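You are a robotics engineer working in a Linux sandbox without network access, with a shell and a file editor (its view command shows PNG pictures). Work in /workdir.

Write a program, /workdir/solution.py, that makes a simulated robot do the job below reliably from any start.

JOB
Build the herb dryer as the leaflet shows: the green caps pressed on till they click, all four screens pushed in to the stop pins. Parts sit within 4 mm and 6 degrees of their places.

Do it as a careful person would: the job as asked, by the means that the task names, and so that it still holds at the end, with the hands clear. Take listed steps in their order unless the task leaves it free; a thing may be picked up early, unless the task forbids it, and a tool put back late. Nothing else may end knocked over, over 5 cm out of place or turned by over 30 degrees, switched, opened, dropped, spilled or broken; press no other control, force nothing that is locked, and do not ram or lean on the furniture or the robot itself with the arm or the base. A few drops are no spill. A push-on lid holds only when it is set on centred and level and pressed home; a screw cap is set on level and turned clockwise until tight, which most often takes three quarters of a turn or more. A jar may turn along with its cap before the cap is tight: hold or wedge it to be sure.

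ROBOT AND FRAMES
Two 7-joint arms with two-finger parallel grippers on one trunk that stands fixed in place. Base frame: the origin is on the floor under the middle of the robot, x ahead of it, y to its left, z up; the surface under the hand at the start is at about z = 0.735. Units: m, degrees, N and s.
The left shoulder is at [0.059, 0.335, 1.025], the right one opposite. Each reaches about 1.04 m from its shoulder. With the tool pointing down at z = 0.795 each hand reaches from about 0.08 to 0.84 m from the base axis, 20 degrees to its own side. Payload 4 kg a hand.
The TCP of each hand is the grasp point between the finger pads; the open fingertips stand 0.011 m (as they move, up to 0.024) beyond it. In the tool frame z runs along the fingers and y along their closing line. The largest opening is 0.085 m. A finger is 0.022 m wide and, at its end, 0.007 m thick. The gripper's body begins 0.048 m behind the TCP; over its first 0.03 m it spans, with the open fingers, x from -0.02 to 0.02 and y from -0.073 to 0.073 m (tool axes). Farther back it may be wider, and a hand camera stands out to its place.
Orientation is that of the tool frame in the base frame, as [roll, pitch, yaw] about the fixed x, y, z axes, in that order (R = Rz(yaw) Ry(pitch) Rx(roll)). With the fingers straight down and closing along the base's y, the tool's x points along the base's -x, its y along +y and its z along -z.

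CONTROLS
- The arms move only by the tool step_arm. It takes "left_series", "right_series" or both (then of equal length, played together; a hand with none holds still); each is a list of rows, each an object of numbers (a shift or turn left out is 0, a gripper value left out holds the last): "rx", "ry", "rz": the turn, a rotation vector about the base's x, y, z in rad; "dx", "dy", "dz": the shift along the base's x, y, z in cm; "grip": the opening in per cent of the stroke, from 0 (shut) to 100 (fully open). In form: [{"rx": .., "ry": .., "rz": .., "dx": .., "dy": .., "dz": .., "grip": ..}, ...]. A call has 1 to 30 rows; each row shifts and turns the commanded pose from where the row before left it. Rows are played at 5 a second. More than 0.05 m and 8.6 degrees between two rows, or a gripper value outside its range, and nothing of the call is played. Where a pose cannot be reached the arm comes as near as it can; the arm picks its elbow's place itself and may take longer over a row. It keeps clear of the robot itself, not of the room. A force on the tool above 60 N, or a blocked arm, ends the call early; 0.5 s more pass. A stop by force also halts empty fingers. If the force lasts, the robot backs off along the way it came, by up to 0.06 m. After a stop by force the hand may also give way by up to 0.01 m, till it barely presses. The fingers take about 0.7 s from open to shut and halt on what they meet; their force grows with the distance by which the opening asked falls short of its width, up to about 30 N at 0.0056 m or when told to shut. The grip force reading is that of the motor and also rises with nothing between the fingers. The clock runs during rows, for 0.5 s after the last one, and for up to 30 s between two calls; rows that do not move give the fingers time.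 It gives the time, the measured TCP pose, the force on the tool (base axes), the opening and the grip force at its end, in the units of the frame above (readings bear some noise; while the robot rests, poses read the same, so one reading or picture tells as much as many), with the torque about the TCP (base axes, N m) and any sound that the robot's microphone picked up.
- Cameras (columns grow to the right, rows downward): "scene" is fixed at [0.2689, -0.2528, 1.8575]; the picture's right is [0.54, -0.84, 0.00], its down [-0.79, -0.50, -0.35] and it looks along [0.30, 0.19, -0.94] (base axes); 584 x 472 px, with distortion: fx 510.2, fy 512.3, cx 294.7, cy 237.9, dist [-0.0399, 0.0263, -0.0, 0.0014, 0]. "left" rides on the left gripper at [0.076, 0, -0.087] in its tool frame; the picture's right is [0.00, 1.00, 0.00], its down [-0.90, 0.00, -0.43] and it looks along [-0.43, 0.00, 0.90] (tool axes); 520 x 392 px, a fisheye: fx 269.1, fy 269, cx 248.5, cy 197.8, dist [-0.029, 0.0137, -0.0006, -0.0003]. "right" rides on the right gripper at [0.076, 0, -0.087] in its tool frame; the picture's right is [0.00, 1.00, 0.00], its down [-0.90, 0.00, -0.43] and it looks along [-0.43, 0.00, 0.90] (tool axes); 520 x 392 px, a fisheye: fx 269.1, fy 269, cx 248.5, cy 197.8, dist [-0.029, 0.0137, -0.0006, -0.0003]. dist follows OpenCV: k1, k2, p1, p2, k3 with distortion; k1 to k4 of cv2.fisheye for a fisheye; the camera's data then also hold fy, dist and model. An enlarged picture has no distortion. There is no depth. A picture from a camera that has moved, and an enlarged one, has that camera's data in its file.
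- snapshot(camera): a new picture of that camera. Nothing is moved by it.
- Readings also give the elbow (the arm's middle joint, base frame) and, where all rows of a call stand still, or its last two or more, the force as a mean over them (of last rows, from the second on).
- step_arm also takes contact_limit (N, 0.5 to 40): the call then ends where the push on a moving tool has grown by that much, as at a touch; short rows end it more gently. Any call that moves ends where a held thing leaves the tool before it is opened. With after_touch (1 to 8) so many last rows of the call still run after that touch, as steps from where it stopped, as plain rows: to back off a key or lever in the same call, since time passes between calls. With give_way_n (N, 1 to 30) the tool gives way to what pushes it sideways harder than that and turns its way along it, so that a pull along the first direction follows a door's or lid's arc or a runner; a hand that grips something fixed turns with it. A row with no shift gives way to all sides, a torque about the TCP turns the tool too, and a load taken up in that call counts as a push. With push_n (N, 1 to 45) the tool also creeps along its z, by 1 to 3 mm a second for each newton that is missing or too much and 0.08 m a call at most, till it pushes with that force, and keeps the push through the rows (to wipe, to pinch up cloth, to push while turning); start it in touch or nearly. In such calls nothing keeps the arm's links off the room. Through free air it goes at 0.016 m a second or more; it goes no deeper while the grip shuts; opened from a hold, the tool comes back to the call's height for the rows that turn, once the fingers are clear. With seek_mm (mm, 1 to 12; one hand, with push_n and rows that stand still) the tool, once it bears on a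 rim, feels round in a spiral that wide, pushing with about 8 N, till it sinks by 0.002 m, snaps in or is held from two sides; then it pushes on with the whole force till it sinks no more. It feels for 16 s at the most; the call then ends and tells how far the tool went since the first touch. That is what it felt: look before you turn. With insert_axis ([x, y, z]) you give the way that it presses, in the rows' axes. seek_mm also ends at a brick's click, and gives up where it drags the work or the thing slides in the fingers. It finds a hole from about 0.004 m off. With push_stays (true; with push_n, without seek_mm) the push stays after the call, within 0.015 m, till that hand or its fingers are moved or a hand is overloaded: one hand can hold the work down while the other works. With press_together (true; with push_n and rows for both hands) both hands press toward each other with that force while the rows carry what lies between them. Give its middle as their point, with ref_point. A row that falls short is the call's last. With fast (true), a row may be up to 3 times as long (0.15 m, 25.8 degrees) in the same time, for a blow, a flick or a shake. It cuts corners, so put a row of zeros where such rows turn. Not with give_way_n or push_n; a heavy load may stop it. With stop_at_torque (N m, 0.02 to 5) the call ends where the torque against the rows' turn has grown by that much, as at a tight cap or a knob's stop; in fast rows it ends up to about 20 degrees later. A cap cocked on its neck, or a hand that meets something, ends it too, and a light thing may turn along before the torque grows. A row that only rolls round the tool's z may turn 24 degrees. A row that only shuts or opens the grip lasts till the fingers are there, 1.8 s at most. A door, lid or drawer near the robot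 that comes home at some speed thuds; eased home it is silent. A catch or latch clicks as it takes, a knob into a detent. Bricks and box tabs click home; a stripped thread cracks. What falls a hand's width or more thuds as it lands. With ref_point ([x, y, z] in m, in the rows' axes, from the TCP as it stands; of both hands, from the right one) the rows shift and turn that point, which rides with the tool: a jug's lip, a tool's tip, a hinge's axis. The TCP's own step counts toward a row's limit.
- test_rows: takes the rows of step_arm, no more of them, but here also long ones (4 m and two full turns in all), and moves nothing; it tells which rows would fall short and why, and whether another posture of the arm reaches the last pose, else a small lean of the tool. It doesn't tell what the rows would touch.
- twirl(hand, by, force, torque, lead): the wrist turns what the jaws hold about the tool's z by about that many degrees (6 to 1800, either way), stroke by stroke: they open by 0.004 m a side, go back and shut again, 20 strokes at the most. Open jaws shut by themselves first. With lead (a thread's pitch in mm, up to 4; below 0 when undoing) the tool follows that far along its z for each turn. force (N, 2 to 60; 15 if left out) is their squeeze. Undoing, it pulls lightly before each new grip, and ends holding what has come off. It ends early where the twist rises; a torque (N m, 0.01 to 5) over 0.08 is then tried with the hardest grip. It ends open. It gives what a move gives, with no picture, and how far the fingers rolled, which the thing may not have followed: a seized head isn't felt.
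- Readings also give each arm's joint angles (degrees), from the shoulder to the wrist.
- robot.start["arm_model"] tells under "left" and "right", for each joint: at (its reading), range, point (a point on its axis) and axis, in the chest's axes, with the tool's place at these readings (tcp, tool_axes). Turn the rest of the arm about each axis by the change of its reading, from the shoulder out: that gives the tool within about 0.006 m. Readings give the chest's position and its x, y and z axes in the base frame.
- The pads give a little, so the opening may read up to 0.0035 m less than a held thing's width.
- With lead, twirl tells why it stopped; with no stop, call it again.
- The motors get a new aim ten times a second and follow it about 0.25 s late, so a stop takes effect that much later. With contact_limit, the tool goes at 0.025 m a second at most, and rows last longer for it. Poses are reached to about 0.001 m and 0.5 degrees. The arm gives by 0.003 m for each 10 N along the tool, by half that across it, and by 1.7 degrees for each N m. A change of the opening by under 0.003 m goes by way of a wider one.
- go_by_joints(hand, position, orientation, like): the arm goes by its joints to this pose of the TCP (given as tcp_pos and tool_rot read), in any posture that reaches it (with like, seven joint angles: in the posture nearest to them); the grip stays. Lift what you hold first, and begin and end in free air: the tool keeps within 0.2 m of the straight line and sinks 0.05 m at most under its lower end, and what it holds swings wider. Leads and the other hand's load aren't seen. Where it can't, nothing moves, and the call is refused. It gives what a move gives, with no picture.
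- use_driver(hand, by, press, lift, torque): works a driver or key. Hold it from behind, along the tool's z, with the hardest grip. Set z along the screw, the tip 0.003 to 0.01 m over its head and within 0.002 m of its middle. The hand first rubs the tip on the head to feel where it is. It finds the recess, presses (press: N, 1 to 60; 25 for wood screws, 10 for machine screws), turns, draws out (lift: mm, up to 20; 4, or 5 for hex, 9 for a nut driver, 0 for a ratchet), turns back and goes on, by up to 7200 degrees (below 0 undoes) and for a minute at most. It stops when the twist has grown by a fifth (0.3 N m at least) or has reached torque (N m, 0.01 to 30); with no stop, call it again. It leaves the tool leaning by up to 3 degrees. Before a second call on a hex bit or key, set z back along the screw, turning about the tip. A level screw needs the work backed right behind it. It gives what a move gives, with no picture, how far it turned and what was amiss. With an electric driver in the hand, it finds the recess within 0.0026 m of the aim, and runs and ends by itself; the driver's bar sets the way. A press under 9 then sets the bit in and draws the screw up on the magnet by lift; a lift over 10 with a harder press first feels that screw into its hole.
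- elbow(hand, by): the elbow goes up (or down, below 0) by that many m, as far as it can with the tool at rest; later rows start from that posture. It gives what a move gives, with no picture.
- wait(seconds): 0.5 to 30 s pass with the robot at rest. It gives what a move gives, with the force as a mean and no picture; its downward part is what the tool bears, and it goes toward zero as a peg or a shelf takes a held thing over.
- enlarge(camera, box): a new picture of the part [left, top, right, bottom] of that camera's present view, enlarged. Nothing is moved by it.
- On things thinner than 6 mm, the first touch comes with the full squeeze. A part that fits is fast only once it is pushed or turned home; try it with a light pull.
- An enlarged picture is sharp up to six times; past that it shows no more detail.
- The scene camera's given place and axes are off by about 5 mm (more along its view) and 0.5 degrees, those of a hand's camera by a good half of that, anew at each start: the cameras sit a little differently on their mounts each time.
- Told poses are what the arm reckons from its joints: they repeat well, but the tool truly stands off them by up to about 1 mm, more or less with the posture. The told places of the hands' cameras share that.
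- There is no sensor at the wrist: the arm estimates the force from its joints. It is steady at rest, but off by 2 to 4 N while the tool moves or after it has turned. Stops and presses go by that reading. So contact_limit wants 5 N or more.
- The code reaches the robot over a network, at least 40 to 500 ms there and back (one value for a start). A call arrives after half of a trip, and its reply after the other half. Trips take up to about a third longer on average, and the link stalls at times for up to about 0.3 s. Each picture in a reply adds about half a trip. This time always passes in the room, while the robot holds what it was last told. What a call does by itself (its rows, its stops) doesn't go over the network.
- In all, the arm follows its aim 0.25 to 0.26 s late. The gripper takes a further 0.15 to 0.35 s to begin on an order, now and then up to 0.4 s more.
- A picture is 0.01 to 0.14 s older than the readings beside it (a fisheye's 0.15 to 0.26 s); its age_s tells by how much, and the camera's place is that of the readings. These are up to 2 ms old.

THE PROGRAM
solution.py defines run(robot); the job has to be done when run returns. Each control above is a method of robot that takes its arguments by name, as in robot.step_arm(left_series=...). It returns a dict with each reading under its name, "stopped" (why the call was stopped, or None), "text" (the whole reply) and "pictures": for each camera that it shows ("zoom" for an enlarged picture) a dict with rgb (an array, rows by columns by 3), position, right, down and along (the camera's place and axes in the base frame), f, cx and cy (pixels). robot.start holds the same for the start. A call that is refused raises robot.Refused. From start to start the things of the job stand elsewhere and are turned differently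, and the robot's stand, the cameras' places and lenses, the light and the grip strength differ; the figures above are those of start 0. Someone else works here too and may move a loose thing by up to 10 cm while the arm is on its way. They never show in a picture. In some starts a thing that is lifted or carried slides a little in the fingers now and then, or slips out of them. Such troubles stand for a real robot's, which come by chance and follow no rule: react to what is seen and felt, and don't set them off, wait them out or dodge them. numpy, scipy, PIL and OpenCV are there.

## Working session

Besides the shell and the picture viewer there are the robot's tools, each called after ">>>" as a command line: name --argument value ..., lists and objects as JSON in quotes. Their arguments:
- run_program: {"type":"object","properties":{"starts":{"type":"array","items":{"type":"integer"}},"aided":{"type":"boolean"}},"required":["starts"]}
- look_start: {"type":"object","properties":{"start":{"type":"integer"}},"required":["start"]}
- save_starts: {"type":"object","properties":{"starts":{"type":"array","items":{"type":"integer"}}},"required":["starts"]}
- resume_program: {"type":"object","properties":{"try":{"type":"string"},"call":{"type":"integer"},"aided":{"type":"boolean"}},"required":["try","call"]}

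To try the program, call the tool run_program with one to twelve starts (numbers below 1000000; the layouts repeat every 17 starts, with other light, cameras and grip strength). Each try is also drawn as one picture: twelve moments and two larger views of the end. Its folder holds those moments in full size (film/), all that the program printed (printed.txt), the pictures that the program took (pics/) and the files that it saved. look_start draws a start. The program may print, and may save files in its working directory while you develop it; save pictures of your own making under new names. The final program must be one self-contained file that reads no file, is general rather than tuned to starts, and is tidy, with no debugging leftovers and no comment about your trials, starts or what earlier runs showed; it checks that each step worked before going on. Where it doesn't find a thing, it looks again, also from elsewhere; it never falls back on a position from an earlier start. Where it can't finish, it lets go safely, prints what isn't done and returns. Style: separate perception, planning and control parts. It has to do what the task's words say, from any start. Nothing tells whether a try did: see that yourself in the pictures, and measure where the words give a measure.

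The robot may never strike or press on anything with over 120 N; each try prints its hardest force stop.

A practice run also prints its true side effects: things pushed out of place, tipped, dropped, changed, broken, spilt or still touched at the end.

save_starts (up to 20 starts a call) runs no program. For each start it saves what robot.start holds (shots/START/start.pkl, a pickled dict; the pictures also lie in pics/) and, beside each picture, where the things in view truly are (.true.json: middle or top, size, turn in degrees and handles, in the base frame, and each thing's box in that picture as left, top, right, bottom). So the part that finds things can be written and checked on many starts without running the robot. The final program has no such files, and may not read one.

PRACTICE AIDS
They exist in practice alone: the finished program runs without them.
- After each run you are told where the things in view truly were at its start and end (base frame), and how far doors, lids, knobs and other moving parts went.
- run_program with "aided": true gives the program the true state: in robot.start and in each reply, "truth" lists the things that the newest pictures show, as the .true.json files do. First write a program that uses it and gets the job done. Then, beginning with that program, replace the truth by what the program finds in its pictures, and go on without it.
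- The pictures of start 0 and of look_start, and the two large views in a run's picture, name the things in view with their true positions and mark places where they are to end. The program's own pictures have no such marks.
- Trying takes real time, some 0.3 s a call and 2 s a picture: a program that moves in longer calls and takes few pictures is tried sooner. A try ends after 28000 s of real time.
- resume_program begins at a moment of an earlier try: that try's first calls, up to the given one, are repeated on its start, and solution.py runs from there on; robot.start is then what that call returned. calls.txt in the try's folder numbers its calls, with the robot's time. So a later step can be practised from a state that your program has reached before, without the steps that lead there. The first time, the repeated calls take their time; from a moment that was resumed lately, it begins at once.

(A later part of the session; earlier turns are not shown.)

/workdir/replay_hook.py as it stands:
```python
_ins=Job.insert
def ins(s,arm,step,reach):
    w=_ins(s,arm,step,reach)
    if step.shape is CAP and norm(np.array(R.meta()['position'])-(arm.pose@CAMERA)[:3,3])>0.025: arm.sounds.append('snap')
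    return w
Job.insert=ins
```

```bash
cd /workdir && cat src/f_arm.py; cat src/e_plan.py
```

```text
# ======================================================================================
# Control
# ======================================================================================

class Arm:
    """Moves one arm, works its gripper and takes pictures with its camera. A part that it holds
    is its load; the load's pose follows the tool, and `hold` is how it was gripped. `mount` and
    `bias` correct the told pose of the camera and the told place of the hand; `trim` does so for
    the pictures of one spot. `sounds` lists the snaps and pops heard during its calls."""

    TOUCH = 7.0

    def __init__(self, robot, hand):
        start = robot.start
        self.robot, self.hand = robot, hand
        self.kinematics = Kinematics(start["arm_model"][hand], np.array(start["chest position"]))
        self.first_picture = start["pictures"][hand]
        self.board_tint = wood_tint(self.first_picture["rgb"])
        self.mount = self.bias = self.trim = LEVEL
        self.other, self.sounds = None, []
        self.load, self.load_width, self.hold = None, 0.0, LEVEL
        self._read(start)
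        self.aim = self.pose[:3, 3]

    @property
    def body(self):
        return Body(gripper(self.gap), self.pose)

    def _read(self, reply):
        pose = (self.bias @ shift(*reply[f"{self.hand}_tcp_pos"])
                @ turn("xyz", reply[f"{self.hand}_tool_rot"]))
        if self.load:
            self.load.pose = pose @ inv(self.pose) @ self.load.pose
        self.pose, self.reply = pose, reply
        self.joints = np.array(reply[f"{self.hand}_joint angles"], float)
        self.gap = reply[f"{self.hand}_finger_gap"]

    def _ask(self, control, **arguments):
        try:
            reply = getattr(self.robot, control)(**arguments)
        except self.robot.Refused as refusal:
            raise Refusal(f"the {self.hand} arm refused a call ({refusal})") from None
        for heard in re.findall("heard:(.*)", reply["text"]):
            self.sounds += re.findall("snap|pop", heard.replace("click", "snap"))
        return reply

    def _call(self, control, **arguments):
        """Makes one move and tells whether it ran to its end."""
        self._read(self._ask(control, **arguments))
        if self.reply["stopped"]:
            self.aim = self.pose[:3, 3]
        if self.load and self.gap < self.load_width - 4 * MM:
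            name, self.load = self.load.shape.name, None
            raise Setback(f"the {name} left the fingers")
        return not self.reply["stopped"]

    def _play(self, rows, **options):
        return self._call("step_arm", **{f"{self.hand}_series": rows}, **options)

    def _swing(self, joints):
        """Tells whether the arm got there. A late report of a lost load does not hold it up."""
        pose = self.kinematics.forward(joints)[0]
        for _ in range(2):
            if self._call("go_by_joints", hand=self.hand, position=pose[:3, 3].tolist(),
                          orientation=roll_pitch_yaw(pose).tolist(), like=joints.tolist()):
                self.aim, self.trim = (self.bias @ pose)[:3, 3], LEVEL
                return True
            if "left the tool" not in self.reply["stopped"]:
                break
        return False

    def swing_to(self, joints):
        """Goes to a posture by the joints, in shorter swings if the robot refuses a long one.
        If the arm meets something, it goes back and keeps off that place from then on."""
        start, sweep = self.joints, np.abs(joints - self.joints).max()
        try:
            arrived = self._swing(joints)
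        except Refusal:
            if sweep < 25:
                self.kinematics.refused.append((joints, 0.8 * sweep))
                raise
            self.swing_to((start + joints) / 2)
            self.swing_to(joints)
            return
        if not arrived:
            reason, gone = self.reply["stopped"], np.abs(self.joints - start).max()
            self.kinematics.refused.append((self.joints, min(0.8 * gone, 25)))
            self._swing(start)
            raise Setback(f"the {self.hand} arm was {reason}")

    def slide_to(self, pose, limit=None, pace=10 * MM):
        """Goes straight to a pose, by `pace` a row, and tells whether it got there before the push
        on the tool grew by the limit. Steps count from the aim, as the readings jitter about it."""
        step = np.r_[pose[:3, 3] - self.aim, step_between(self.pose, pose)[3:]]
        count = int(max(norm(step[:3]) / pace, norm(step[3:]) / np.radians(4))) + 1
        values = step / count * (100, 100, 100, 1, 1, 1)
        row = dict(zip(("dx", "dy", "dz", "rx", "ry", "rz"), values.tolist()))
        options = {"contact_limit": limit} if limit else {}
        for played in range(0, count, 30):
            if not self._play([row] * min(30, count - played), **options):
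                return False
        self.aim = pose[:3, 3] + 0.25 * np.clip(self.pose[:3, 3] - pose[:3, 3], -MM, MM)
        return True

    def feel_to(self, pose, pace=3 * MM, limit=TOUCH):
        """Like slide_to, but it gives up only at the second touch, since one may be just noise.
        Tells whether the tool got there: a light touch only holds it back."""
        if not self.slide_to(pose, limit, pace):
            self.slide_to(pose, limit, pace)
        return self.way_to(pose) < 2.5 * MM

    def way_to(self, pose):
        return norm(pose[:3, 3] - self.pose[:3, 3])

    def tool_for(self, pose):
        """The tool's pose that puts the load at the given pose."""
        return self.load.nearest_twin(pose) @ inv(self.load.pose) @ self.pose

    def grasp(self):
        return Grasp(self.load.shape, inv(self.load.pose) @ self.pose, self.gap)

    def set_gap(self, gap):
        self._play([{"grip": float(np.clip(100 * gap / 0.085, 0, 100))}])

    def grab(self, part, width):
        opening = self.gap
        self.set_gap(0)
        self._call("wait", seconds=0.5)
        if not -3.5 * MM < self.gap - width < 2.5 * MM:
            self.let_go(opening)
            raise Setback(f"the fingers did not close on the {part.shape.name}")
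        self.load, self.load_width, self.hold = part, self.gap, inv(self.pose) @ part.pose

    def let_go(self, opening):
        """Takes the push off the tool, opens the fingers and draws them back."""
        self.load = None
        if norm(self.aim - self.pose[:3, 3]) > MM:
            self.slide_to(self.pose)
        self.set_gap(opening)
        self.slide_to(self.pose @ shift(z=-APPROACH))

    def view_of(self, picture):
        told = shift(*picture["position"])
        axes = np.array([picture["right"], picture["down"], picture["along"]]).T
        told[:3, :3] = Rotation.from_matrix(axes).as_matrix()
        return View(picture, self.trim @ self.bias @ told @ self.mount, self.body, self.board_tint)

    def wide_view(self):
        self._call("wait", seconds=0.5)
        return self.view_of(self._ask("snapshot", camera=self.hand)["pictures"][self.hand])

    def close_views(self, *groups):
        """An enlarged view of each group of points that needs a closer one than the one before."""
        self._call("wait", seconds=0.5)
        lens = View(self.first_picture, self.pose @ CAMERA @ self.mount, None, None)
        views, last = [], np.inf
        for points in groups:
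            pixels = np.clip(lens.project(points), 0, lens.size)
            half = np.clip(np.ptp(pixels, axis=0).max() / 2 + 14, 45, lens.size[1] / 2)
            middle = np.clip((pixels.min(0) + pixels.max(0)) / 2, half, lens.size - half)
            if half < 0.55 * last:
                box, last = np.r_[middle - half, middle + half].astype(int).tolist(), half
                reply = self._ask("enlarge", camera=self.hand, box=box)
                views.append(self.view_of(reply["pictures"]["zoom"]))
        return views


class Setback(Exception):
    """A step did not go as planned; it may still work after a fresh look."""


class Blocked(Setback):
    """There is no free path."""


class Refusal(Setback):
    """The robot would not make a move."""


# A pinch is a place where the fingers can close along its y, with the tool coming down its z and
# tilted about its y: (pose in the part, width in mm, largest tilt, penalty).
PINCHES = {
    FRAME: [(shift(z=0.15), 9, 30, 0)]
    + [(shift(z=0.154) @ turn("x", side), 21.7, 60, 4) for side in (-90, 90)],
    RAIL: [(shift(y=y) @ turn("z", 90), 20, 45, 40 * y) for y in (0, 0.02, 0.05, 0.085)]
    + [(turn("YZ", [90, 90]), 12, 45, 4)],
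    CAP: [(shift(z=z), 19, 180, 0) for z in (0, 0.005)],
    PIN: [(shift(z=z), 18, 105, 0) for z in (0.183, 0.188)],
    SCREEN: [(shift(-0.064, 0, z), 17, 180, 0) for z in (0.008, 0.012)]
    + [(shift(-0.067, 0, 0.01), 17, 15, 0.5)]
    + [(shift(0, y, 0.01), 9, 15, 2) for y in (-0.0705, 0.0705)]
    + [(shift(0.0455, 0, 0.01) @ turn("z", 90), 9, 15, 2)]}

# The points of a held part that go in first; the hand's camera has to see some of them.
LEADS = {FRAME: [(x, y, 0) for x in (-0.061, 0.061) for y in (-0.005, 0.005)],
         RAIL: [(x, y, 0.006) for x in (-0.005, 0.005) for y in (-0.081, 0.081)],
         CAP: [(0, 0, -0.025), (0, 0, -0.035)],
         PIN: [(0, 0, -0.03), (0, 0, -0.04)],
         SCREEN: [(x, y, 0.016) for x in (-0.042, 0.042) for y in (-0.075, 0.075)]}

# How far the fingertips may go beyond a pinch, and how much wider than the part they may open.
DEPTHS = (10, 6.5, 4.3, 1.8, -1, -4.3)
FINGER_ROOMS = (16 * MM, 9 * MM, 4 * MM)
APPROACH = 45 * MM


class Grasp:
    """The tool's pose in a part's frame and the width between the pads; also how much of a pad
    covers the part (mm^2), how long their contact is (mm) and how much the camera sees."""

    def __init__(self, shape, pose, width, penalty=0.0):
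        self.pose, self.width = pose, width
        hand, tip = Body(gripper(width), pose), fingertip(width)
        pad = np.array([(x, 0, -z) for x in range(-10, 11) for z in np.arange(0.5, 37)]) * MM
        self.area = np.sum(shape.distance(apply(pose, pad + tip * UP)) < 0)
        core = pad[(np.abs(pad[:, 0]) < 9 * MM) & (pad[:, 2] < -2 * MM)]
        contact = core[shape.distance(apply(pose, core + (0, width / 2 - 0.05 * MM, tip))) < 0]
        self.span = norm(np.ptp(contact, axis=0)) / MM if len(contact) else 0
        self.cost = penalty + 300 / max(self.area, 1) + 25 / max(self.span, 1)
        eye, leads = (pose @ CAMERA)[:3, 3], np.array(LEADS[shape])
        x, y, z = apply(inv(pose @ CAMERA), leads).T
        self.sight = np.mean((np.abs(x) < 1.2 * z) & (np.abs(y) < 0.85 * z)
                             & ~hand.hides(leads, eye) & ~shape.hides(leads, eye))


@functools.lru_cache(maxsize=None)
def grasps_of(shape):
    grasps = []
    for site, width, most, penalty in PINCHES[shape]:
        width *= MM
        tilts = [tilt for tilt in range(-165, 181, 15) if abs(tilt) <= most]
        flips = (0,) if shape.twins is ROUND else (0, 180)
        for tilt, flip, depth in itertools.product(tilts, flips, DEPTHS):
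            pose = site @ turn("YZ", [180 + tilt, flip]) @ shift(z=depth * MM - fingertip(width))
            hands = [Body(gripper(width + 4 * MM), pose @ shift(aside * MM, 0, -back * MM))
                     for aside in (-1.5, 1.5) for back in (0, 8)]
            if clearance(hands, shape.surface, 0.01).min() > 1.4 * MM:
                grasps.append(Grasp(shape, pose, width, penalty))
    return [grasp for grasp in grasps if grasp.area > 80 and grasp.span > 6]


def presses():
    """The ways to set the shut fingers on the middle of a cap's top."""
    return [Grasp(CAP, shift(z=CAP.high[2]) @ turn("y", 180 + tilt)
                  @ shift(11 * MM * np.sign(tilt), 0, -fingertip(0)), 0.0)
            for tilt in range(-45, 46, 15)]


Reach = namedtuple("Reach", "cost pose opening outside inside away")
Transfer = namedtuple("Transfer", "cost arm grasp pick place station")


class Station:
    """A pose at which a part is taken or left, and the straight way by which it goes or comes.

    A reach tells how an arm serves it: the part's pose (of those that look alike), how wide the
    hand opens, and its postures: drawn back, at the part, and at the far end of the part's way."""

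    def __init__(self, planner, part, pose, way):
        place = planner.place
        self.planner, self.shape, self.pose, self.way = planner, part.shape, pose, way
        self.obstacles = place.bodies(but=part)
        self._postures = functools.lru_cache(None)(self._postures)
        self._crowding = functools.lru_cache(None)(self._crowding)
        ground = place.ground_under(apply(pose, part.shape.middle))
        self.floor = (place.table if ground in (place.table, None) else place.board).top[2, 3]

    def reach(self, arm, grasp, coming_from=None):
        """The best way for the arm to serve the station with this grasp, or None."""
        joints, costs = self._postures(arm, grasp)
        if coming_from is not None and len(costs):
            costs = costs + travel_cost(coming_from, joints[0])
        best = None
        for twin in np.argsort(costs.min(1, initial=np.inf)):
            if costs[twin].min() >= (best.cost if best else np.inf):
                break
            crowding, opening = self._crowding(grasp, twin)
            totals = costs[twin] + crowding
            for index in np.argsort(totals):
                if totals[index] >= (best.cost - 0.3 if best else np.inf):
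                    break
                if self.planner.arm_room(arm, joints[:, twin, index]).min() > Planner.MARGIN:
                    best = Reach(totals[index], self.pose @ self.shape.twins[twin], opening,
                                 *joints[:, twin, index])
        return best

    def _postures(self, arm, grasp):
        tools = self.pose @ self.shape.twins @ grasp.pose
        above = apply(tools, gripper(grasp.width).corners)[..., 2].min(1) > self.floor
        if not above.any():
            return None, np.zeros((0, 0))
        keys = np.array([tools @ shift(z=-APPROACH), tools, shift(*self.way) @ tools])
        joints, costs = arm.kinematics.inverse(keys.reshape(-1, 4, 4))
        joints, costs = joints.reshape(3, len(tools), -1, 7), costs.reshape(3, len(tools), -1)
        sweep = np.abs(np.diff(joints, axis=0)).max((0, 3))
        slant = angle_between(tools[:, :3, 2], -UP)[:, None]
        across = max(-np.sign(arm.kinematics.shoulder[1]) * self.pose[1, 3] - 0.1, 0)
        costs = (costs.max(0) + sweep / 40 + (slant / 45) ** 2 + 10 * across
                 + 2 * self.planner.repeats(tools)[:, None])
        return joints, np.where((sweep < 60) & above[:, None], costs, np.inf)

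    def _crowding(self, grasp, twin):
        """A penalty for how near the hand comes to other things (infinite if it would touch), and
        the widest opening for which there is room."""
        tool = self.pose @ self.shape.twins[twin] @ grasp.pose
        laden = self._room(grasp.width, [shift(*t * self.way) @ tool for t in (0, 0.25, 0.6, 1)])
        for penalty, extra in enumerate(FINGER_ROOMS if laden > 0 else ()):
            opening = grasp.width + extra
            empty = self._room(opening, [tool @ shift(z=-t * APPROACH) for t in (0, 0.5, 1)])
            if empty > 0:
                return 1.5 * penalty + 2 - min(laden, empty) / (7.5 * MM), opening
        return np.inf, None

    def _room(self, gap, tools):
        """The hand's spare distance from other things; the floor counts only if it is touched."""
        skin, room = gripper(gap).surface, 15 * MM
        points, slack = apply(np.array(tools), skin), np.where(skin[:, 2] > 0, MM, 5 * MM)
        for body in bodies_near(self.obstacles, points, 20 * MM):
            least = np.min(body.distance(points, 20 * MM) - slack)
            if least < 0:
                return least
            if body.shape not in (BOARD, TABLE):
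                room = min(room, least)
        return room


def travel_cost(start, postures):
    """Bending the wrist over to its other side takes a wide swing of the hand."""
    change, flipped = np.abs(postures - start), postures[..., 5] * start[5] < 0
    return change.max(-1) / 100 + flipped * change[..., 5] / 30


class Planner:
    """Chooses grasps, postures, points of view and free paths. While one arm gets about, the
    other waits, as a rule in its parking posture."""

    MARGIN = 25 * MM
    LINK_RADIUS = 60 * MM

    def __init__(self, place, arms):
        self.place, self.arms, self.rng = place, arms, np.random.default_rng(0)
        self.parking = {arm: self._parking(arm) for arm in arms}
        self.tried_tools = []

    def repeats(self, tools):
        """For each tool pose, how often a hand has gone to take a part in much that pose."""
        tried = np.reshape(self.tried_tools, (-1, 1, 4, 4))
        return np.sum((norm((tools - tried)[..., 3]) < 20 * MM)
                      & ((tools * tried)[..., :3, :3].sum((2, 3)) > 2.8), axis=0)

    def _parking(self, arm):
        """A posture beside the work that keeps well off the wall."""
        side = np.sign(arm.kinematics.shoulder[1])
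        y = side * max(side * self.place.base.pose[1, 3] + 0.44, 0.3)
        tools = np.array([shift(x, y, 1.08) @ turn("ZY", [90 * side, 180]) for x in (0.3, 0.34)])
        joints, costs = arm.kinematics.inverse(tools)
        joints = joints.reshape(-1, 7)
        return joints[np.argmin(costs.ravel() - 400 * self.room(arm, joints, [arm.other.joints]))]

    def _robot_bodies(self, arm, other_joints):
        """The trunk and the other arm, in each of the given postures or else parked."""
        other, bodies = arm.other, [Body(TRUNK, LEVEL)]
        for joints in other_joints or [self.parking[other]]:
            tool, elbow, wrist = other.kinematics.forward(joints)
            bodies += [Body(LINK, along(elbow, end - elbow))
                       for end in (other.kinematics.shoulder, wrist)]
            bodies.append(Body(gripper(other.gap), tool))
        return bodies

    def arm_room(self, arm, postures, other_joints=None):
        """For each posture, the distance of the arm's links from all else, and that of its hand
        from the robot itself."""
        tools, elbows, wrists = arm.kinematics.forward(postures)
        steps = np.linspace(0, 1, 6)[:, None, None]
        shoulder = arm.kinematics.shoulder
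        centres = np.concatenate([elbows + 0.5 * steps * (shoulder - elbows),
                                  elbows + steps * (wrists - elbows)])
        robot = self._robot_bodies(arm, other_joints)
        hand = apply(tools, np.vstack([gripper(0.04).corners, gripper(0.04).surface[::16]]))
        return np.minimum(
            clearance(robot + self.place.bodies(), centres, 0.12).min(0) - self.LINK_RADIUS,
            clearance(robot, hand, 0.08).min(1) - 0.02)

    def room(self, arm, postures, other_joints=None):
        """For each posture, how far the arm, its hand and its load are from touching anything."""
        skin = gripper(arm.gap).surface[::3]
        if arm.load:
            skin = np.vstack([skin, apply(inv(arm.pose), arm.load.surface)])
        points = apply(arm.kinematics.forward(postures)[0], skin)
        return np.minimum(
            clearance(self.place.bodies(but=arm.load), points, 2 * self.MARGIN).min(1),
            self.arm_room(arm, postures, other_joints))

    def footing(self, arm, postures):
        """For each posture, how far the load is inside the table's open edges, less a share of its
        height over the table."""
        if not arm.load:
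            return np.ones(len(postures))
        tools = inv(self.place.table.top) @ arm.kinematics.forward(postures)[0]
        x, y, z = apply(tools @ inv(arm.pose), [arm.load.middle])[:, 0].T
        return np.minimum(x - TABLE.low[0], y - TABLE.low[1]) - 0.3 * z

    def route(self, arm, goal):
        """The postures through which the arm can swing freely to the goal. If it can be, a load
        stays low and over the table."""
        footing = min(*self.footing(arm, np.array([arm.joints, goal])), 0.1)
        tries = [(1, 0.02), (0.6, 0.02)] + [(0.6, 0.06), (0.6, np.inf)] * bool(arm.load)
        for share, slack in tries:
            if postures := self._route(arm, goal, share * self.MARGIN, footing - slack):
                return postures
        raise Blocked(f"the {arm.hand} arm has no free path")

    def _route(self, arm, goal, margin, footing):
        other, ends = [arm.other.joints], np.array([arm.joints, goal])
        end_room = self.room(arm, ends, other) - 2 * MM
        end_points = arm.kinematics.forward(ends)[0][:, :3, 3]

        def is_free(a, b):
            path = np.linspace(a, b, int(np.max(np.abs(b - a) / (1.5, 1.5, 2, 2, 3, 3, 6))) + 3)
            track = arm.kinematics.forward(path)[0][:, :3, 3]
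            bulge = norm(track - np.linspace(track[0], track[-1], len(track))).max()
            dip = track[[0, -1], 2].min() - track[:, 2].min()
            if (bulge > 0.17 or dip > 0.035 or self.footing(arm, path).min() < footing
                    or np.any(arm.kinematics.is_refused(path[1:]))):
                return False
            needed = np.min(end_room + 0.2 * norm(track[:, None] - end_points), axis=1)
            return all(np.all(self.room(arm, path[k::4], other) > np.minimum(needed[k::4], margin))
                       for k in range(min(4, len(path))))

        stops = self._detours(arm, *ends)
        usable = (self.room(arm, stops, other) > margin) & (self.footing(arm, stops) > footing)
        nodes = np.vstack([ends, stops[usable]])
        leg_is_free = functools.lru_cache(None)(lambda a, b: is_free(nodes[a], nodes[b]))
        lengths = norm(nodes[:, None] - nodes) ** 1.3 + 60
        for _ in range(600):
            onward, path = dijkstra(lengths, indices=1, return_predecessors=True)[1], [0]
            if onward[0] < 0:
                break
            while path[-1] != 1:
                path.append(onward[path[-1]])
            legs = [sorted(leg) for leg in zip(path, path[1:])]
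            if all(leg_is_free(*leg) for leg in legs):
                return list(nodes[path[1:]])
            for a, b in legs:
                if not leg_is_free(a, b):
                    lengths[a, b] = lengths[b, a] = np.inf
                    lengths[[node for node in (a, b) if node > 1]] += 30
        return None

    def _detours(self, arm, start, goal):
        """Postures at and between start and goal with the hand raised, and shifted at random from
        the arc of the swing or from a place in the box that the two span."""
        rng = self.rng
        share, lift, scatter = np.array(list(itertools.product(
            (0, 0, 0.17, 0.25, 0.33, 0.42, 0.5, 0.58, 0.67, 0.75, 0.83, 1, 1),
            (0.015, 0.03, 0.06, 0.1, 0.16, 0.24, 0.32), (0, 0.3, 0.6, 1, 1.3)))).T[..., None]
        shares = share + scatter * share * (1 - share) * rng.normal(size=(len(share), 7))
        straight = rng.random(share.shape) < 0.5
        stops = start + np.where(straight, share, shares) * (goal - start)

        def place(joints):
            return arm.kinematics.forward(joints)[0][..., :3, 3]

        in_box = np.clip(share + 0.6 * scatter * rng.normal(size=(len(share), 3)), -0.1, 1.1)
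        line = place(start) + in_box * (place(goal) - place(start))
        moves = (straight * (line - place(stops))
                 + lift * (UP + scatter * rng.normal(size=line.shape) * (1, 1, 0.4)))
        for _ in range(4):
            track = place(stops[:, None] + np.eye(8, 7))
            stops = stops + (moves[:, None] / 4 @ np.linalg.pinv(track[:, :7] - track[:, 7:]))[:, 0]
        return stops[np.isfinite(arm.kinematics.strain(stops))]

    def viewpoint(self, arm, points, distance, dislike, but=None, other_joints=None):
        """A posture from which the hand's camera sees the points. `dislike` rates the directions
        from the points to the eye, together with the tool poses."""
        target = (points.min(0) + points.max(0)) / 2
        directions = [UP] + [turn("ZY", [azimuth, slant])[:3, 2] for azimuth in range(0, 360, 30)
                             for slant in (12, 25, 38, 52, 65, 78)]
        eyes = np.array([target + scale * distance * d for scale in (1, 1.4) for d in directions])
        sights = np.array([along(eye, target - eye) for eye in eyes])
        tools = (sights[:, None] @ ROUND[::2] @ inv(SIGHT)).reshape(-1, 4, 4)
        bodies = self.place.bodies(but) + self._robot_bodies(arm, other_joints)
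        points = points[::len(points) // 40 + 1]
        lines = np.tile(points, (len(eyes), 1)), np.repeat(eyes, len(points), axis=0)
        hidden = np.any([body.hides(*lines) for body in bodies], axis=0)
        eye_costs = 8 * hidden.reshape(len(eyes), -1).mean(1) + 3 * norm(eyes - target) / distance
        joints, costs = arm.kinematics.inverse(tools)
        costs += travel_cost(arm.joints, joints)
        totals = (costs.min(1) + np.repeat(eye_costs, 12)
                  + dislike(np.repeat(unit(eyes - target), 12, axis=0), tools))
        order = np.argsort(totals)[:np.isfinite(totals).sum()]
        for first in range(0, len(order), 12):
            batch = order[first:first + 12]
            postures = joints[batch, costs[batch].argmin(1)]
            if (free := self.room(arm, postures, other_joints) > 1.4 * self.MARGIN).any():
                return postures[free][0]
        raise Setback(f"the {arm.hand} hand finds no point of view")

    def transfer(self, source, target, holds):
        """The best of the holds (arm and grasp) that takes a part from one station to another."""
        best = None
        for arm, grasp, penalty in holds:
            pick = source.reach(arm, grasp, arm.joints)
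            if pick and (best is None or penalty + pick.cost < best.cost):
                if place := target.reach(arm, grasp, pick.away):
                    cost = penalty + pick.cost + place.cost
                    if best is None or cost < best.cost:
                        best = Transfer(cost, arm, grasp, pick, place, target)
        return best

    def holds(self, shape):
        """Each arm with each grasp, the firmest first."""
        return sorted(((arm, grasp, grasp.cost) for arm in self.arms for grasp in grasps_of(shape)),
                      key=lambda hold: hold[2])

    def next_transfer(self, part, source, goal):
        """The move that brings a part to its goal or, if no grasp suits both ends, the first of
        the moves that lay it down in a better way. If possible, the hand's camera sees the goal."""
        holds = self.holds(part.shape)
        sighted = [(arm, grasp, cost + 3 * (1 - grasp.sight))
                   for arm, grasp, cost in holds if grasp.sight > 0]
        for last_holds in (sighted, holds):
            if move := (self.transfer(source, goal, last_holds)
                        or self._restaging(part, source, goal, last_holds)):
                return move
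        raise Setback(f"no grasp brings the {part.shape.name} to its place")

    def _restaging(self, part, source, goal, last_holds):
        holds = self.holds(part.shape)
        first_holds = [hold for hold in holds if source.reach(*hold[:2])]
        onward = [(arm, grasp, cost + reach.cost) for arm, grasp, cost in last_holds
                  if (reach := goal.reach(arm, grasp))]
        stages = self.stages(part) if first_holds else []
        for _ in range(3):
            onward.sort(key=lambda hold: hold[2])
            useful = [(stage, cost) for stage in stages
                      if (cost := next((cost + reach.cost for arm, grasp, cost in onward
                                        if (reach := stage.reach(arm, grasp))), None))]
            moves = ((self.transfer(source, stage, first_holds), cost)
                     for stage, cost in sorted(useful, key=lambda entry: entry[1]))
            moves = list(itertools.islice(((move, cost) for move, cost in moves if move), 5))
            if moves:
                return min(moves, key=lambda entry: entry[0].cost + entry[1])[0]
            onward = [hold for hold in holds if any(stage.reach(*hold[:2]) for stage, _ in useful)]
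        return None

    def stages(self, part, height=0.0):
        """For each way in which the part can lie, the roomiest spots on (or over) the board."""
        cell, top = 5 * MM, self.place.board.top
        origin = TABLE.low[:2] - 0.1
        axes = np.arange(origin[0], 0.25, cell), np.arange(origin[1], 0.6, cell), 0.0
        floor = np.stack(np.meshgrid(*axes, indexing="ij"), -1)[:, :, 0]
        room = np.min([body.distance(apply(top @ shift(z=5 * MM), floor), 0.06)
                       for body in self.place.bodies(but=part)
                       if body.shape not in (BOARD, TABLE)], axis=0)
        inset = np.minimum(floor - BOARD.low, BOARD.high - floor)[..., :2].min(-1)
        spots = floor[::2, ::2][inset[::2, ::2] > min(0.045, 2 * part.shape.radius)]
        if part.shape.twins is ROUND:
            room = np.minimum(room, inset)
        stations = []
        for rest in part.shape.rests:
            upright = part.shape.twins is ROUND and abs(rest[2, 2]) > 0.9
            for yaw in (0,) if upright else range(0, 360, 30):
                pose = turn("z", yaw) @ part.shape.lying(rest)
                outline = apply(pose, part.shape.surface[::2])[:, :2]
                x, y = np.round((spots[:, None, :2] + outline - origin) / cell).astype(int).T
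                clear = room[x, y].min(0)
                for wish in ((-0.14, -0.12, 0), (-0.14, 0.12, 0)):
                    best = np.argmax(clear - 0.08 * norm(spots - wish))
                    if clear[best] > 8 * MM:
                        lying = top @ shift(*spots[best] + height * UP) @ pose
                        stations.append(Station(self, part, lying, 0.04 * UP))
        return stations
```

```bash
cd /workdir && cat runs/021_start53/printed.txt | head -40; ls runs/021_start53 runs/x21_start53; cat devlog.py; cat replay.py; cat sv.py
```

```text
right side frame: no grasp brings the side frame to its place
right side frame: no grasp brings the side frame to its place
right side frame: no grasp brings the side frame to its place
right side frame: no grasp brings the side frame to its place
right cap of the rear rail: the green cap is not where it was
right side frame: the side frame is not where it was
right side frame: no side frame that fits is in sight
right side frame: no side frame that fits is in sight
Stopped because the right side frame could not be fitted. Not done: right side frame, left side frame, rear rail, front rail, right cap of the rear rail, left cap of the rear rail, right cap of the front rail, left cap of the front rail, right stop pin, left stop pin, screen 1, screen 2, screen 3, screen 4.
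runs/021_start53:
calls.txt
film
film.png
fits.pkl
log.txt
pics
printed.txt
solution.py

runs/x21_start53:
calls.txt
fits.pkl
log.txt
pics
solution.py


# ---------------- development logging (not part of the final program)
import pickle as _pickle, time as _time, traceback as _tb
_LOG = open("log.txt", "w"); _FITS = open("fits.pkl", "wb"); _S = dict(n=0, clock=0.0, fit=0, quiet=0, truth={})
def _log(*a): print(f"[{_S['n']} {_S['clock']:.0f}s]", *a, file=_LOG, flush=True)
def _r(v, k=1): return "(" + " ".join(f"{x:.{k}f}" for x in v) + ")"
def _pp(T): return _r(T[:3, 3] * 1000) + _r(Rotation.from_matrix(T[:3, :3]).as_euler("xyz", degrees=True))
def _tw(t): return _r(t[:3] * 1000) + _r(np.degrees(t[3:]))
class _Proxy:
    def __init__(s, robot): s._r = robot; s.start = robot.start; s.Refused = robot.Refused
    def __getattr__(s, name):
        def call(**kw):
            try: r = getattr(s._r, name)(**kw)
            except s.Refused as e:
                _log("REFUSED", name, e, kw if name == 'go_by_joints' else '', _S.get('joints')); raise
            _S['n'] += 1; _S['clock'] = r.get('clock', _S['clock'])
            for k, p in (r.get('pictures') or {}).items(): p['tag'] = f"{_S['n']:03d}_{k}"
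            for t in r.get('truth') or []:
                key = (t['name'], tuple(t['centre']), t.get('yaw'), t.get('tilt'))
                if key not in _S['truth']: _S['truth'][key] = 1; _log("  truth", *key)
            if 'left_joint angles' in r: _S['joints'] = (r['left_joint angles'], r['right_joint angles'])
            if name in ('snapshot', 'enlarge'):
                for x in r['text'].split('\n'):
                    if 'heard' in x: _log("  >", name, x[:100])
                return r
            h = kw.get('hand') or ('left' if 'left_series' in kw else 'right')
            extra = [x[:150] for x in r['text'].split('\n') if x and not x.startswith(('left_', 'right_', 'chest', 'clock', 'left joints', 'right joints', 'truth'))]
            rows = kw.get(h + '_series')
            what = f"rows{len(rows)}" + _r([10 * sum(x.get(k, 0) for x in rows) for k in ('dx', 'dy', 'dz')]) + (f" grip{rows[-1]['grip']:.0f}" if 'grip' in rows[-1] else '') + ''.join(f" {k}={v}" for k, v in kw.items() if 'series' not in k) if rows else name
            if name != 'wait' or extra: _log("  >", h[0], what, _r(np.array(r[h + '_tcp_pos']) * 1000), 'F' + _r(r[h + '_contact_force'], 0), f"gap{r[h + '_finger_gap'] * 1000:.1f}", *extra)
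            return r
        return call
_vinit = View.__init__
def _view_init(s, picture, *a): _vinit(s, picture, *a); s.tag = picture.get('tag'); s.meta = {k: picture.get(k) for k in ('f', 'cx', 'cy', 'dist', 'model')}
View.__init__ = _view_init
def _dumpv(views): return [(v.tag, v.meta, v.pose, v.hand.pose, v.hand.shape.boxes[4, 1, 0] * 2, v.board_tint) for v in views]
_fit_body = fit_body
def fit_body(body, views, others, spread, frame=None):
    f = _fit_body(body, views, others, spread, frame); _S['fit'] += 1
    _pickle.dump(dict(id=_S['fit'], call=_S['n'], shape=body.shape.name, pose=body.pose, views=_dumpv(views), others=[(o.shape.name, o.pose) for o in others], spread=spread, frame=frame, out=f.pose, support=f.support), _FITS); _FITS.flush()
    mid = shift(*body.shape.middle)
    _log("    fit" if _S['quiet'] else "  fit", f"#{_S['fit']}", body.shape.name, f"s{f.support:.2f}", _pp(f.pose), 'd' + _tw(step_between(body.pose @ mid, f.pose @ mid)))
    return f
def _wrap(cls, name, after=None, quiet=False, before=None):
    real = getattr(cls, name)
    def f(s, *a, **k):
        _log(name.upper(), before(s, *a) if before else ''); _S['quiet'] += quiet
        try: r = real(s, *a, **k)
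        except Setback as e:
            if not hasattr(e, 'told'): e.told = 1; _log("SETBACK in", name, e)
            raise
        finally: _S['quiet'] -= quiet
        if after: _log(name.upper(), '->', after(s, r, *a))
        return r
    setattr(cls, name, f)
def _desc(s, m, part, src, goal):
    t = lambda T: f"{angle_between(T[:3, 2], -UP):.0f}{'^' if T[2, 0] > 0.05 else 'v' if T[2, 0] < -0.05 else ''}/{heading(T[:, 0] if abs(T[2, 0]) < .9 else T[:, 2]):.0f}"
    return f"{m.arm.hand} {t(m.pick.pose @ m.grasp.pose)}>{t(m.place.pose @ m.grasp.pose)} area{m.grasp.area} cost{m.cost:.1f} {_pp(m.grasp.pose)}" + ('' if m.station is goal else ' STAGE ' + _pp(m.place.pose))
_wrap(Job, 'calibrate', lambda s, r, arm: f"{arm.hand} mount {_tw(to_twist(arm.mount))} base {_pp(r)}", True)
_wrap(Job, 'survey', lambda s, r, *a: f"missing {[m.name for m in s.place.missing()]} leaflet {s.place.leaflet and _pp(s.place.leaflet.pose)} " + ' '.join(b.shape.name.split()[-1] + _r(b.middle * 1000, 0) for b in s.place.loose), True)
_wrap(Job, 'fit_part', before=lambda s, step: f"===== {step.name}")
_wrap(Job, 'inspect', lambda s, r, p, st: _pp(p.pose), True)
_wrap(Job, 'measure_entered', lambda s, r, p, st, *a: f"seen={r} " + _pp(p.pose) + f" ENTERED seated={st.is_seated(p)} off" + _r(st.offset(p) * 1000) + _r(np.degrees(step_between(p.nearest_twin(st.seat()), p.pose)[3:])) + ('' if r else 'UNSEEN'))
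_wrap(Workplace, 'line_up', lambda s, r, *a: ' '.join('None' if t is None else _r(t[:3, 3] * 1000) for t in r), True)
_wrap(Job, 'post_watcher', lambda s, r, arm, st, *a: f"{len(r)} angle {angle_between(*[apply(x.pose @ CAMERA, np.zeros(3)) - apply(st.held_at(st.gates()[0].distance), st.gates()[0].lead).mean(0) for x in s.arms]):.0f}")
_wrap(Job, 'pass_gate', lambda s, r, *a: r)
_wrap(Job, 'measure_load', lambda s, r, arm, *a: 'mid' + _r(arm.load.middle * 1000) + f' tilt{angle_between(arm.load.pose[:3, 2], UP):.1f} slid' + _tw(to_twist(inv(arm.trim @ arm.pose) @ arm.load.pose @ inv(arm.hold))) + f" s{_S['held']:.2f}", True)
_fit_held = fit_held
def fit_held(*a): f = _fit_held(*a); _S['held'] = f.support; return f
_wrap(Workplace, 'has_given_way', lambda s, r, *a: r, True)
_wrap(Workplace, 'find_dryer', lambda s, r, *a: _pp(s.base.pose), True)
_wrap(Job, 'snap_on', lambda s, r, arm, st, *a: f'{st.name} {r}')
_free = Job.survey
def _count(s, g):
    _S['setbacks'] = _S.get('setbacks', -1) + 1
    if _S['setbacks'] > DEV_MAX: raise RuntimeError('too many setbacks')
    _free(s, g)
Job.survey = _count
_wrap(Planner, 'next_transfer', _desc)
for _n in DEV_WRAPS: _wrap(Job, _n)
_run = run
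def run(robot):
    for h in HANDS: robot.start['pictures'][h]['tag'] = '000_' + h
    t = _time.time()
    try: _run(_Proxy(robot))
    except Exception: _log("CRASH", _tb.format_exc()); print(_tb.format_exc()[-100:])
    print(f"calls {_S['n']} clock {_S['clock']:.0f} real {_time.time() - t:.0f} cpu {_time.process_time():.0f}")
"""replays the recorded pictures of a final-build run through the sources: python3 replay.py RUN [maxpic] [srcdir]"""
import sys,os,glob,json,pickle,time
RUN=sys.argv[1];MAXPIC=int(sys.argv[2]) if len(sys.argv)>2 else 9999;SRC=sys.argv[3] if len(sys.argv)>3 else None
N=int(RUN.split('start')[1]);os.chdir(f'/workdir/runs/{RUN}')
exec(compile(''.join(open(f).read() for f in sorted(glob.glob(SRC+'/*.py'))) if SRC else open('solution.py').read(),'solution.py','exec'))
def start(s): return pickle.load(open(f'/workdir/shots/{s}/start.pkl','rb'))
def told(p):
    T=np.eye(4);T[:3,:3]=Rotation.from_matrix(np.array([p['right'],p['down'],p['along']]).T).as_matrix();T[:3,3]=p['position'];return T
t=open('/workdir/fake.py').read();exec(t[t.index('class Fake'):t.index('def describe')])
FILES=sorted((f for f in glob.glob('pics/*.png') if '/000_' not in f),key=lambda f:int(f[5:].split('_')[0]))
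CALLS=[int(l.split()[0]) for l in open('calls.txt') if 'snapshot' in l or 'enlarge' in l]
class Replay(Fake):
    k=0
    def meta(s):
        if s.k>=len(FILES) or int(FILES[s.k][5:].split('_')[0])>MAXPIC: print('END');sys.stdout.flush();os._exit(0)
        return json.load(open(FILES[s.k][:-3]+'json'))
    def pic(s,h):
        p=s.meta();p['rgb']=cv2.imread(FILES[s.k])[...,::-1];_S['n']=CALLS[s.k]-1;s.k+=1;return p
    def sync(s,h,kind):
        st=s.start;off=inv(shift(*st[h+'_tcp_pos'])@turn('xyz',st[h+'_tool_rot']))@told(st['pictures'][h])
        T=told(s.meta())@inv(off);d=step_between(s.K[h].forward(s.q[h])[0],T)
        _log('  PIC',FILES[s.k][5:-4],h,_tw(d))
        if ('zoom' in FILES[s.k])!=(kind=='close_views'): _log('DIVERGED');print('DIVERGED at',FILES[s.k]);sys.stdout.flush();os._exit(0)
        for it in range(40):
            F=s.K[h].forward(s.q[h]+0.01*np.eye(8,7))[0];J=np.c_[F[:7,:3,3]-F[7,:3,3],Rotation.from_matrix(F[:7,:3,:3]@F[7,:3,:3].T).as_rotvec()].T/0.01
            dq=np.linalg.pinv(J)@step_between(F[7],T);s.q[h]=s.q[h]+dq/max(1,np.abs(dq).max()/10)
R=Replay(N)
DEV_MAX=99;DEV_WRAPS=[n for n in 'pick lay_down insert confirm free_hands check_assembly press_home'.split() if hasattr(Job,n)]
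exec(open('/workdir/devlog.py').read())
def _sync(name):
    real=getattr(Arm,name)
    def f(s,*a): R.sync(s.hand,name);return real(s,*a)
    setattr(Arm,name,f)
_sync('close_views');_sync('wide_view')
_grab=Arm.grab
def grab(s,part,width): R.width=width-0.001;_grab(s,part,width)
Arm.grab=grab
if os.path.exists('/workdir/replay_hook.py'): exec(open('/workdir/replay_hook.py').read())
run(R)
"""first-survey views of a run, from its pictures; camera mounts calibrated from its zoom pictures (cached)"""
from rep import *
import os
def pics_of(run):
    F=sorted((f for f in glob.glob(f'/workdir/runs/{run}/pics/*.png') if '/000_' not in f),key=lambda f:int(f.split('/')[-1].split('_')[0]))
    return F
def loadpic(f):
    p=json.load(open(f[:-3]+'json'));p['rgb']=cv2.imread(f)[...,::-1];return p
def survey_views(run,count=4):
    n=int(run.split('start')[1]);F=pics_of(run);k=next(i for i,f in enumerate(F) if 'zoom' not in f)
    bt={h:wood_tint(cv2.imread(f'/workdir/runs/{run}/pics/000_{h}.png')[...,::-1]) for h in HANDS}
    cache=f'/tmp/cal_{run}.pkl'
    if os.path.exists(f'/workdir/runs/{run}/fits.pkl') and not os.path.exists(cache):
        r=next(r for r in fits(run).values() if r['shape']=='side frame');fits.cache_clear()
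        base=[p for s,p in r['others'] if s=='work board'][0]
        pickle.dump((base,[v[2] for v in r['views']]),open(cache,'wb'))
    if not os.path.exists(cache):
        assert k==8
        base=truth(n)[0];res={}
        for h,fs in zip(HANDS,(F[:4],F[4:8])):
            res[h]=calibrate_camera(base,[View(p,told(p),Body(gripper(0.085),told(p)@inv(CAMERA)),bt[h]) for p in map(loadpic,fs)],Workplace(base.pose).loose)
        pose=stepped(res['left'][1],step_between(res['left'][1],res['right'][1])/2);P=[]
        for f in F[k:k+4]:
            m,b=res['left' if 'left' in f else 'right'];P.append(shift(*pose[:3,3]-b[:3,3])@told(loadpic(f))@m)
        pickle.dump((pose,P),open(cache,'wb'))
    base,P=pickle.load(open(cache,'rb'));V=[]
    for f,T in zip(F[k:k+4],P):
        p=loadpic(f);v=View(p,T,Body(gripper(0.085),told(p)@inv(CAMERA)),bt['left' if 'left' in f else 'right']);v.tag=f.split('/')[-1];V.append(v)
    return base,V
def all_runs():
    R={}
    for d in sorted(glob.glob('/workdir/runs/0*_start*')):
        r=d.split('/')[-1]
        if int(r[:3])>=16: R[int(r.split('start')[1])]=r
    return [R[k] for k in sorted(R)]
```

```bash
cd /workdir && ps aux | grep python | head; cat /tmp/t45.txt | tail -12; sed -n 1,5p runs/021_start53/calls.txt | cut -c1-200; grep -n "" runs/021_start53/calls.txt | sed -n 1030,1125p | cut -c1-150
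```

```text
agent     9855  0.0  0.0   4320  2664 ?        S    12:52   0:00 grep python
018_start25 24s  MISS [] MIRAGE [] minscore {'reen': 0.56, 'rail': 0.61, ' cap': 0.64} 
020_start27 21s  MISS [] MIRAGE [] minscore {'reen': 0.57, 'rail': 0.63, ' cap': 0.61} 
019_start29 32s  MISS [] MIRAGE [] minscore {'reen': 0.57, 'rail': 0.64, ' cap': 0.67} 
016_start31 33s  MISS [] MIRAGE [] minscore {'reen': 0.55, 'rail': 0.62, ' cap': 0.65} frame+(0.60,0.83)
020_start33 42s  MISS [] MIRAGE [] minscore {'reen': 0.6, 'rail': 0.62, ' cap': 0.63} 
019_start35 39s  MISS [] MIRAGE [] minscore {'reen': 0.61, 'rail': 0.65, ' cap': 0.69} 
019_start38 36s  MISS [] MIRAGE [] minscore {'reen': 0.63, 'rail': 0.64, ' cap': 0.7} 
018_start43 43s  MISS [] MIRAGE [] minscore {'reen': 0.61, 'rail': 0.65, ' cap': 0.62} cap+(0.62,0.57)
019_start45 42s  MISS [] MIRAGE [] minscore {'reen': 0.61, 'rail': 0.65, ' cap': 0.67} 
019_start49 36s  MISS [] MIRAGE [] minscore {'reen': 0.63, 'rail': 0.63, ' cap': 0.65} 
021_start51 31s  MISS [] MIRAGE [] minscore {'reen': 0.65, 'rail': 0.66, ' cap': 0.65} 
021_start53 34s  MISS [] MIRAGE [] minscore {'reen': 0.51, 'rail': 0.61, ' cap': 0.65} frame+(0.56,0.76) frame+(0.56,0.92) pin+(0.62,0.73)
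1 5.5 s go_by_joints
2 8.5 s go_by_joints
3 12.4 s go_by_joints
4 13.7 s wait
5 14.0 s enlarge
1030:1030 2312.1 s go_by_joints
1031:1031 2313.4 s wait
1032:1032 2313.7 s enlarge
1033:1033 2317.5 s go_by_joints
1034:1034 2320.4 s go_by_joints
1035:1035 2321.7 s wait
1036:1036 2322.0 s enlarge
1037:1037 2325.7 s go_by_joints
1038:1038 2328.5 s go_by_joints
1039:1039 2331.3 s go_by_joints
1040:1040 2332.6 s wait
1041:1041 2332.9 s enlarge
1042:1042 2342.1 s go_by_joints
1043:1043 2344.0 s go_by_joints
1044:1044 2345.3 s wait
1045:1045 2345.6 s enlarge
1046:1046 2349.8 s go_by_joints
1047:1047 2351.1 s wait
1048:1048 2351.4 s enlarge
1049:1049 2354.5 s step_arm
1050:1050 2358.1 s go_by_joints
1051:1051 2361.1 s go_by_joints
1052:1052 2362.4 s wait
1053:1053 2362.7 s enlarge
1054:1054 2364.6 s step_arm
1055:1055 2366.8 s step_arm
1056:1056 2368.2 s step_arm
1057:1057 2369.5 s wait
1058:1058 2371.9 s step_arm
1059:1059 2373.2 s wait
1060:1060 2373.5 s enlarge
1061:1061 2409.2 s go_by_joints
1062:1062 2411.1 s go_by_joints
1063:1063 2413.4 s go_by_joints
1064:1064 2416.9 s go_by_joints
1065:1065 2419.9 s go_by_joints
1066:1066 2422.3 s go_by_joints
1067:1067 2423.6 s wait
1068:1068 2423.9 s enlarge
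1069:1069 2425.4 s wait
1070:1070 2425.7 s enlarge
1071:1071 2426.1 s enlarge
1072:1072 2437.0 s step_arm
1073:1073 2438.3 s wait
1074:1074 2438.7 s enlarge
1075:1075 2440.1 s wait
1076:1076 2440.4 s enlarge
1077:1077 2440.9 s enlarge
1078:1078 2451.4 s step_arm
1079:1079 2453.4 s step_arm
1080:1080 2454.7 s wait
1081:1081 2455.0 s enlarge
1082:1082 2456.5 s wait
1083:1083 2456.8 s enlarge
1084:1084 2457.2 s enlarge
1085:1085 2469.6 s step_arm
1086:1086 2471.6 s step_arm
1087:1087 2472.6 s step_arm
1088:1088 2474.0 s step_arm
1089:1089 2475.8 s step_arm
1090:1090 2477.1 s wait
1091:1091 2477.4 s enlarge
1092:1092 2478.9 s wait
1093:1093 2479.2 s enlarge
1094:1094 2484.8 s go_by_joints
1095:1095 2487.5 s go_by_joints
1096:1096 2490.1 s go_by_joints
1097:1097 2493.1 s go_by_joints
1098:1098 2496.2 s go_by_joints
1099:1099 2497.5 s wait
1100:1100 2497.8 s enlarge
1101:1101 2502.1 s go_by_joints
1102:1102 2505.5 s go_by_joints
1103:1103 2506.8 s wait
1104:1104 2507.1 s enlarge
1105:1105 2511.1 s go_by_joints
1106:1106 2514.1 s go_by_joints
1107:1107 2516.7 s go_by_joints
1108:1108 2518.0 s wait
1109:1109 2518.3 s enlarge
1110:1110 2528.7 s go_by_joints
1111:1111 2531.7 s go_by_joints
1112:1112 2534.6 s go_by_joints
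1113:1113 2537.6 s go_by_joints
1114:1114 2541.6 s go_by_joints
1115:1115 2544.1 s go_by_joints
1116:1116 2546.5 s go_by_joints
1117:1117 2547.8 s wait
1118:1118 2548.1 s enlarge
1119:1119 2552.1 s go_by_joints
1120:1120 2553.4 s wait
1121:1121 2553.7 s enlarge
1122:1122 2556.8 s step_arm
1123:1123 2559.6 s go_by_joints
1124:1124 2560.9 s wait
1125:1125 2561.2 s enlarge
```

```bash
cd /workdir && ls runs/021_start53/pics/*.png | sed 's/.*\///' | sort -n | awk -F_ '$1>=985 && $1<=1200' | tr '\n' ' '; cat rep.py | head -60; cat mont.py
```

```text
985_zoom.png 989_zoom.png 991_zoom.png 998_zoom.png 1000_zoom.png 1007_zoom.png 1012_zoom.png 1018_zoom.png 1023_zoom.png 1026_zoom.png 1034_zoom.png 1041_zoom.png 1049_zoom.png 1051_zoom.png 1052_zoom.png 1055_zoom.png 1057_zoom.png 1058_zoom.png 1063_zoom.png 1065_zoom.png 1068_zoom.png 1070_zoom.png 1071_zoom.png 1075_zoom.png 1077_zoom.png 1085_zoom.png 1087_zoom.png 1093_zoom.png 1097_zoom.png 1102_zoom.png 1106_zoom.png 1109_zoom.png 1114_zoom.png 1121_zoom.png 1130_zoom.png 1132_zoom.png 1133_zoom.png 1136_zoom.png 1138_zoom.png 1139_zoom.png 1143_zoom.png 1145_zoom.png 1146_zoom.png 1153_zoom.png 1155_zoom.png 1162_zoom.png 1166_zoom.png 1171_zoom.png 1181_zoom.png 1184_zoom.png 1188_zoom.png 1195_zoom.png """python3 rep.py RUN fitids... -> /tmp/o.png overlays"""
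from dev import *
import sys,dev
SH={v.name:v for v in list(vars(dev).values()) if isinstance(v,Shape)}
@functools.lru_cache(None)
def fits(run):
    out={};f=open(f'/workdir/runs/{run}/fits.pkl','rb')
    try:
        while 1: r=pickle.load(f);out[r['id']]=r
    except (EOFError,pickle.UnpicklingError): return out
@functools.lru_cache(None)
def picmap(run):
    calls=[int(l.split()[0]) for l in open(f'/workdir/runs/{run}/calls.txt') if 'snapshot' in l or 'enlarge' in l]
    files=sorted((f for f in glob.glob(f'/workdir/runs/{run}/pics/*.png') if '/000_' not in f),key=lambda f:int(f.split('/')[-1].split('_')[0]))
    return dict(zip(calls,files))
def picfile(run,tag): return f'/workdir/runs/{run}/pics/{tag}.png' if tag.startswith('000_') else picmap(run)[int(tag.split('_')[0])]
def views_of(run,r):
    V=[]
    for tag,meta,pose,hp,gap,bt in r['views']:
        rgb=cv2.imread(picfile(run,tag))[...,::-1]
        v=View(dict(meta,rgb=rgb),pose,Body(gripper(abs(gap)),hp),bt);v.tag=tag;V.append(v)
    return V
def case(run,i):
    r=fits(run)[i];return r,Body(SH[r['shape']],r['out']),views_of(run,r),[Body(SH[n] if n!='gripper' else gripper(abs(min(r['views'],key=lambda v:np.abs(v[3]-p).sum())[4])),p) for n,p in r['others'] if n!='wall']
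def tiles(run,i,size=500,body=None,plain=False,pad=1.15):
    r,b,V,O=case(run,i);b=body or b;out=[]
    for v in V:
        if v.sees(b.surface,O).mean()<0.1: continue
        px=np.clip(v.project(b.surface),0,v.size);c=(px.min(0)+px.max(0))/2;h=np.ptp(px,axis=0).max()/2*pad+8
        s=size/(2*h);im=draw(v,[] if plain else [b],O,s=s)
        im=cv2.warpAffine(im,np.c_[np.eye(2),size/2-c*s],(size,size))
        cv2.putText(im,f"#{i} {v.tag} s{r['support']:.2f}",(4,16),0,0.5,(0,255,255),1);out.append(im)
    return out
if __name__=='__main__':
    T=[t for i in sys.argv[2:] for t in tiles(sys.argv[1],int(i))]
    mont(T,'/tmp/o.png',min(len(T),3 if len(T)!=4 else 2))
import sys,cv2,numpy as np
def mont(files,out,cols=2,scale=1.0):
    ims=[cv2.imread(f) if isinstance(f,str) else f for f in files]
    ims=[cv2.resize(i,None,fx=scale,fy=scale,interpolation=cv2.INTER_CUBIC if scale>1 else cv2.INTER_AREA) for i in ims]
    h=max(i.shape[0] for i in ims);w=max(i.shape[1] for i in ims)
    rows=(len(ims)+cols-1)//cols
    M=np.zeros((h*rows,w*cols,3),np.uint8)
    for k,i in enumerate(ims):
        M[k//cols*h:k//cols*h+i.shape[0],k%cols*w:k%cols*w+i.shape[1]]=i
        if isinstance(files[k],str): cv2.putText(M,files[k].split('/')[-1],(k%cols*w+3,k//cols*h+12),0,0.4,(0,255,255),1)
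    cv2.imwrite(out,M)
if __name__=='__main__':
    mont(sys.argv[4:],sys.argv[1],int(sys.argv[2]),float(sys.argv[3]))
```

```bash
cd /workdir && P=runs/021_start53/pics; python3 mont.py /tmp/o.png 3 0.75 $P/1055_zoom.png $P/1057_zoom.png $P/1063_zoom.png $P/1065_zoom.png $P/1068_zoom.png $P/1070_zoom.png; python3 -c "
import cv2;print(cv2.imread('/tmp/o.png').shape)"
```

```text
(780, 1170, 3)
```

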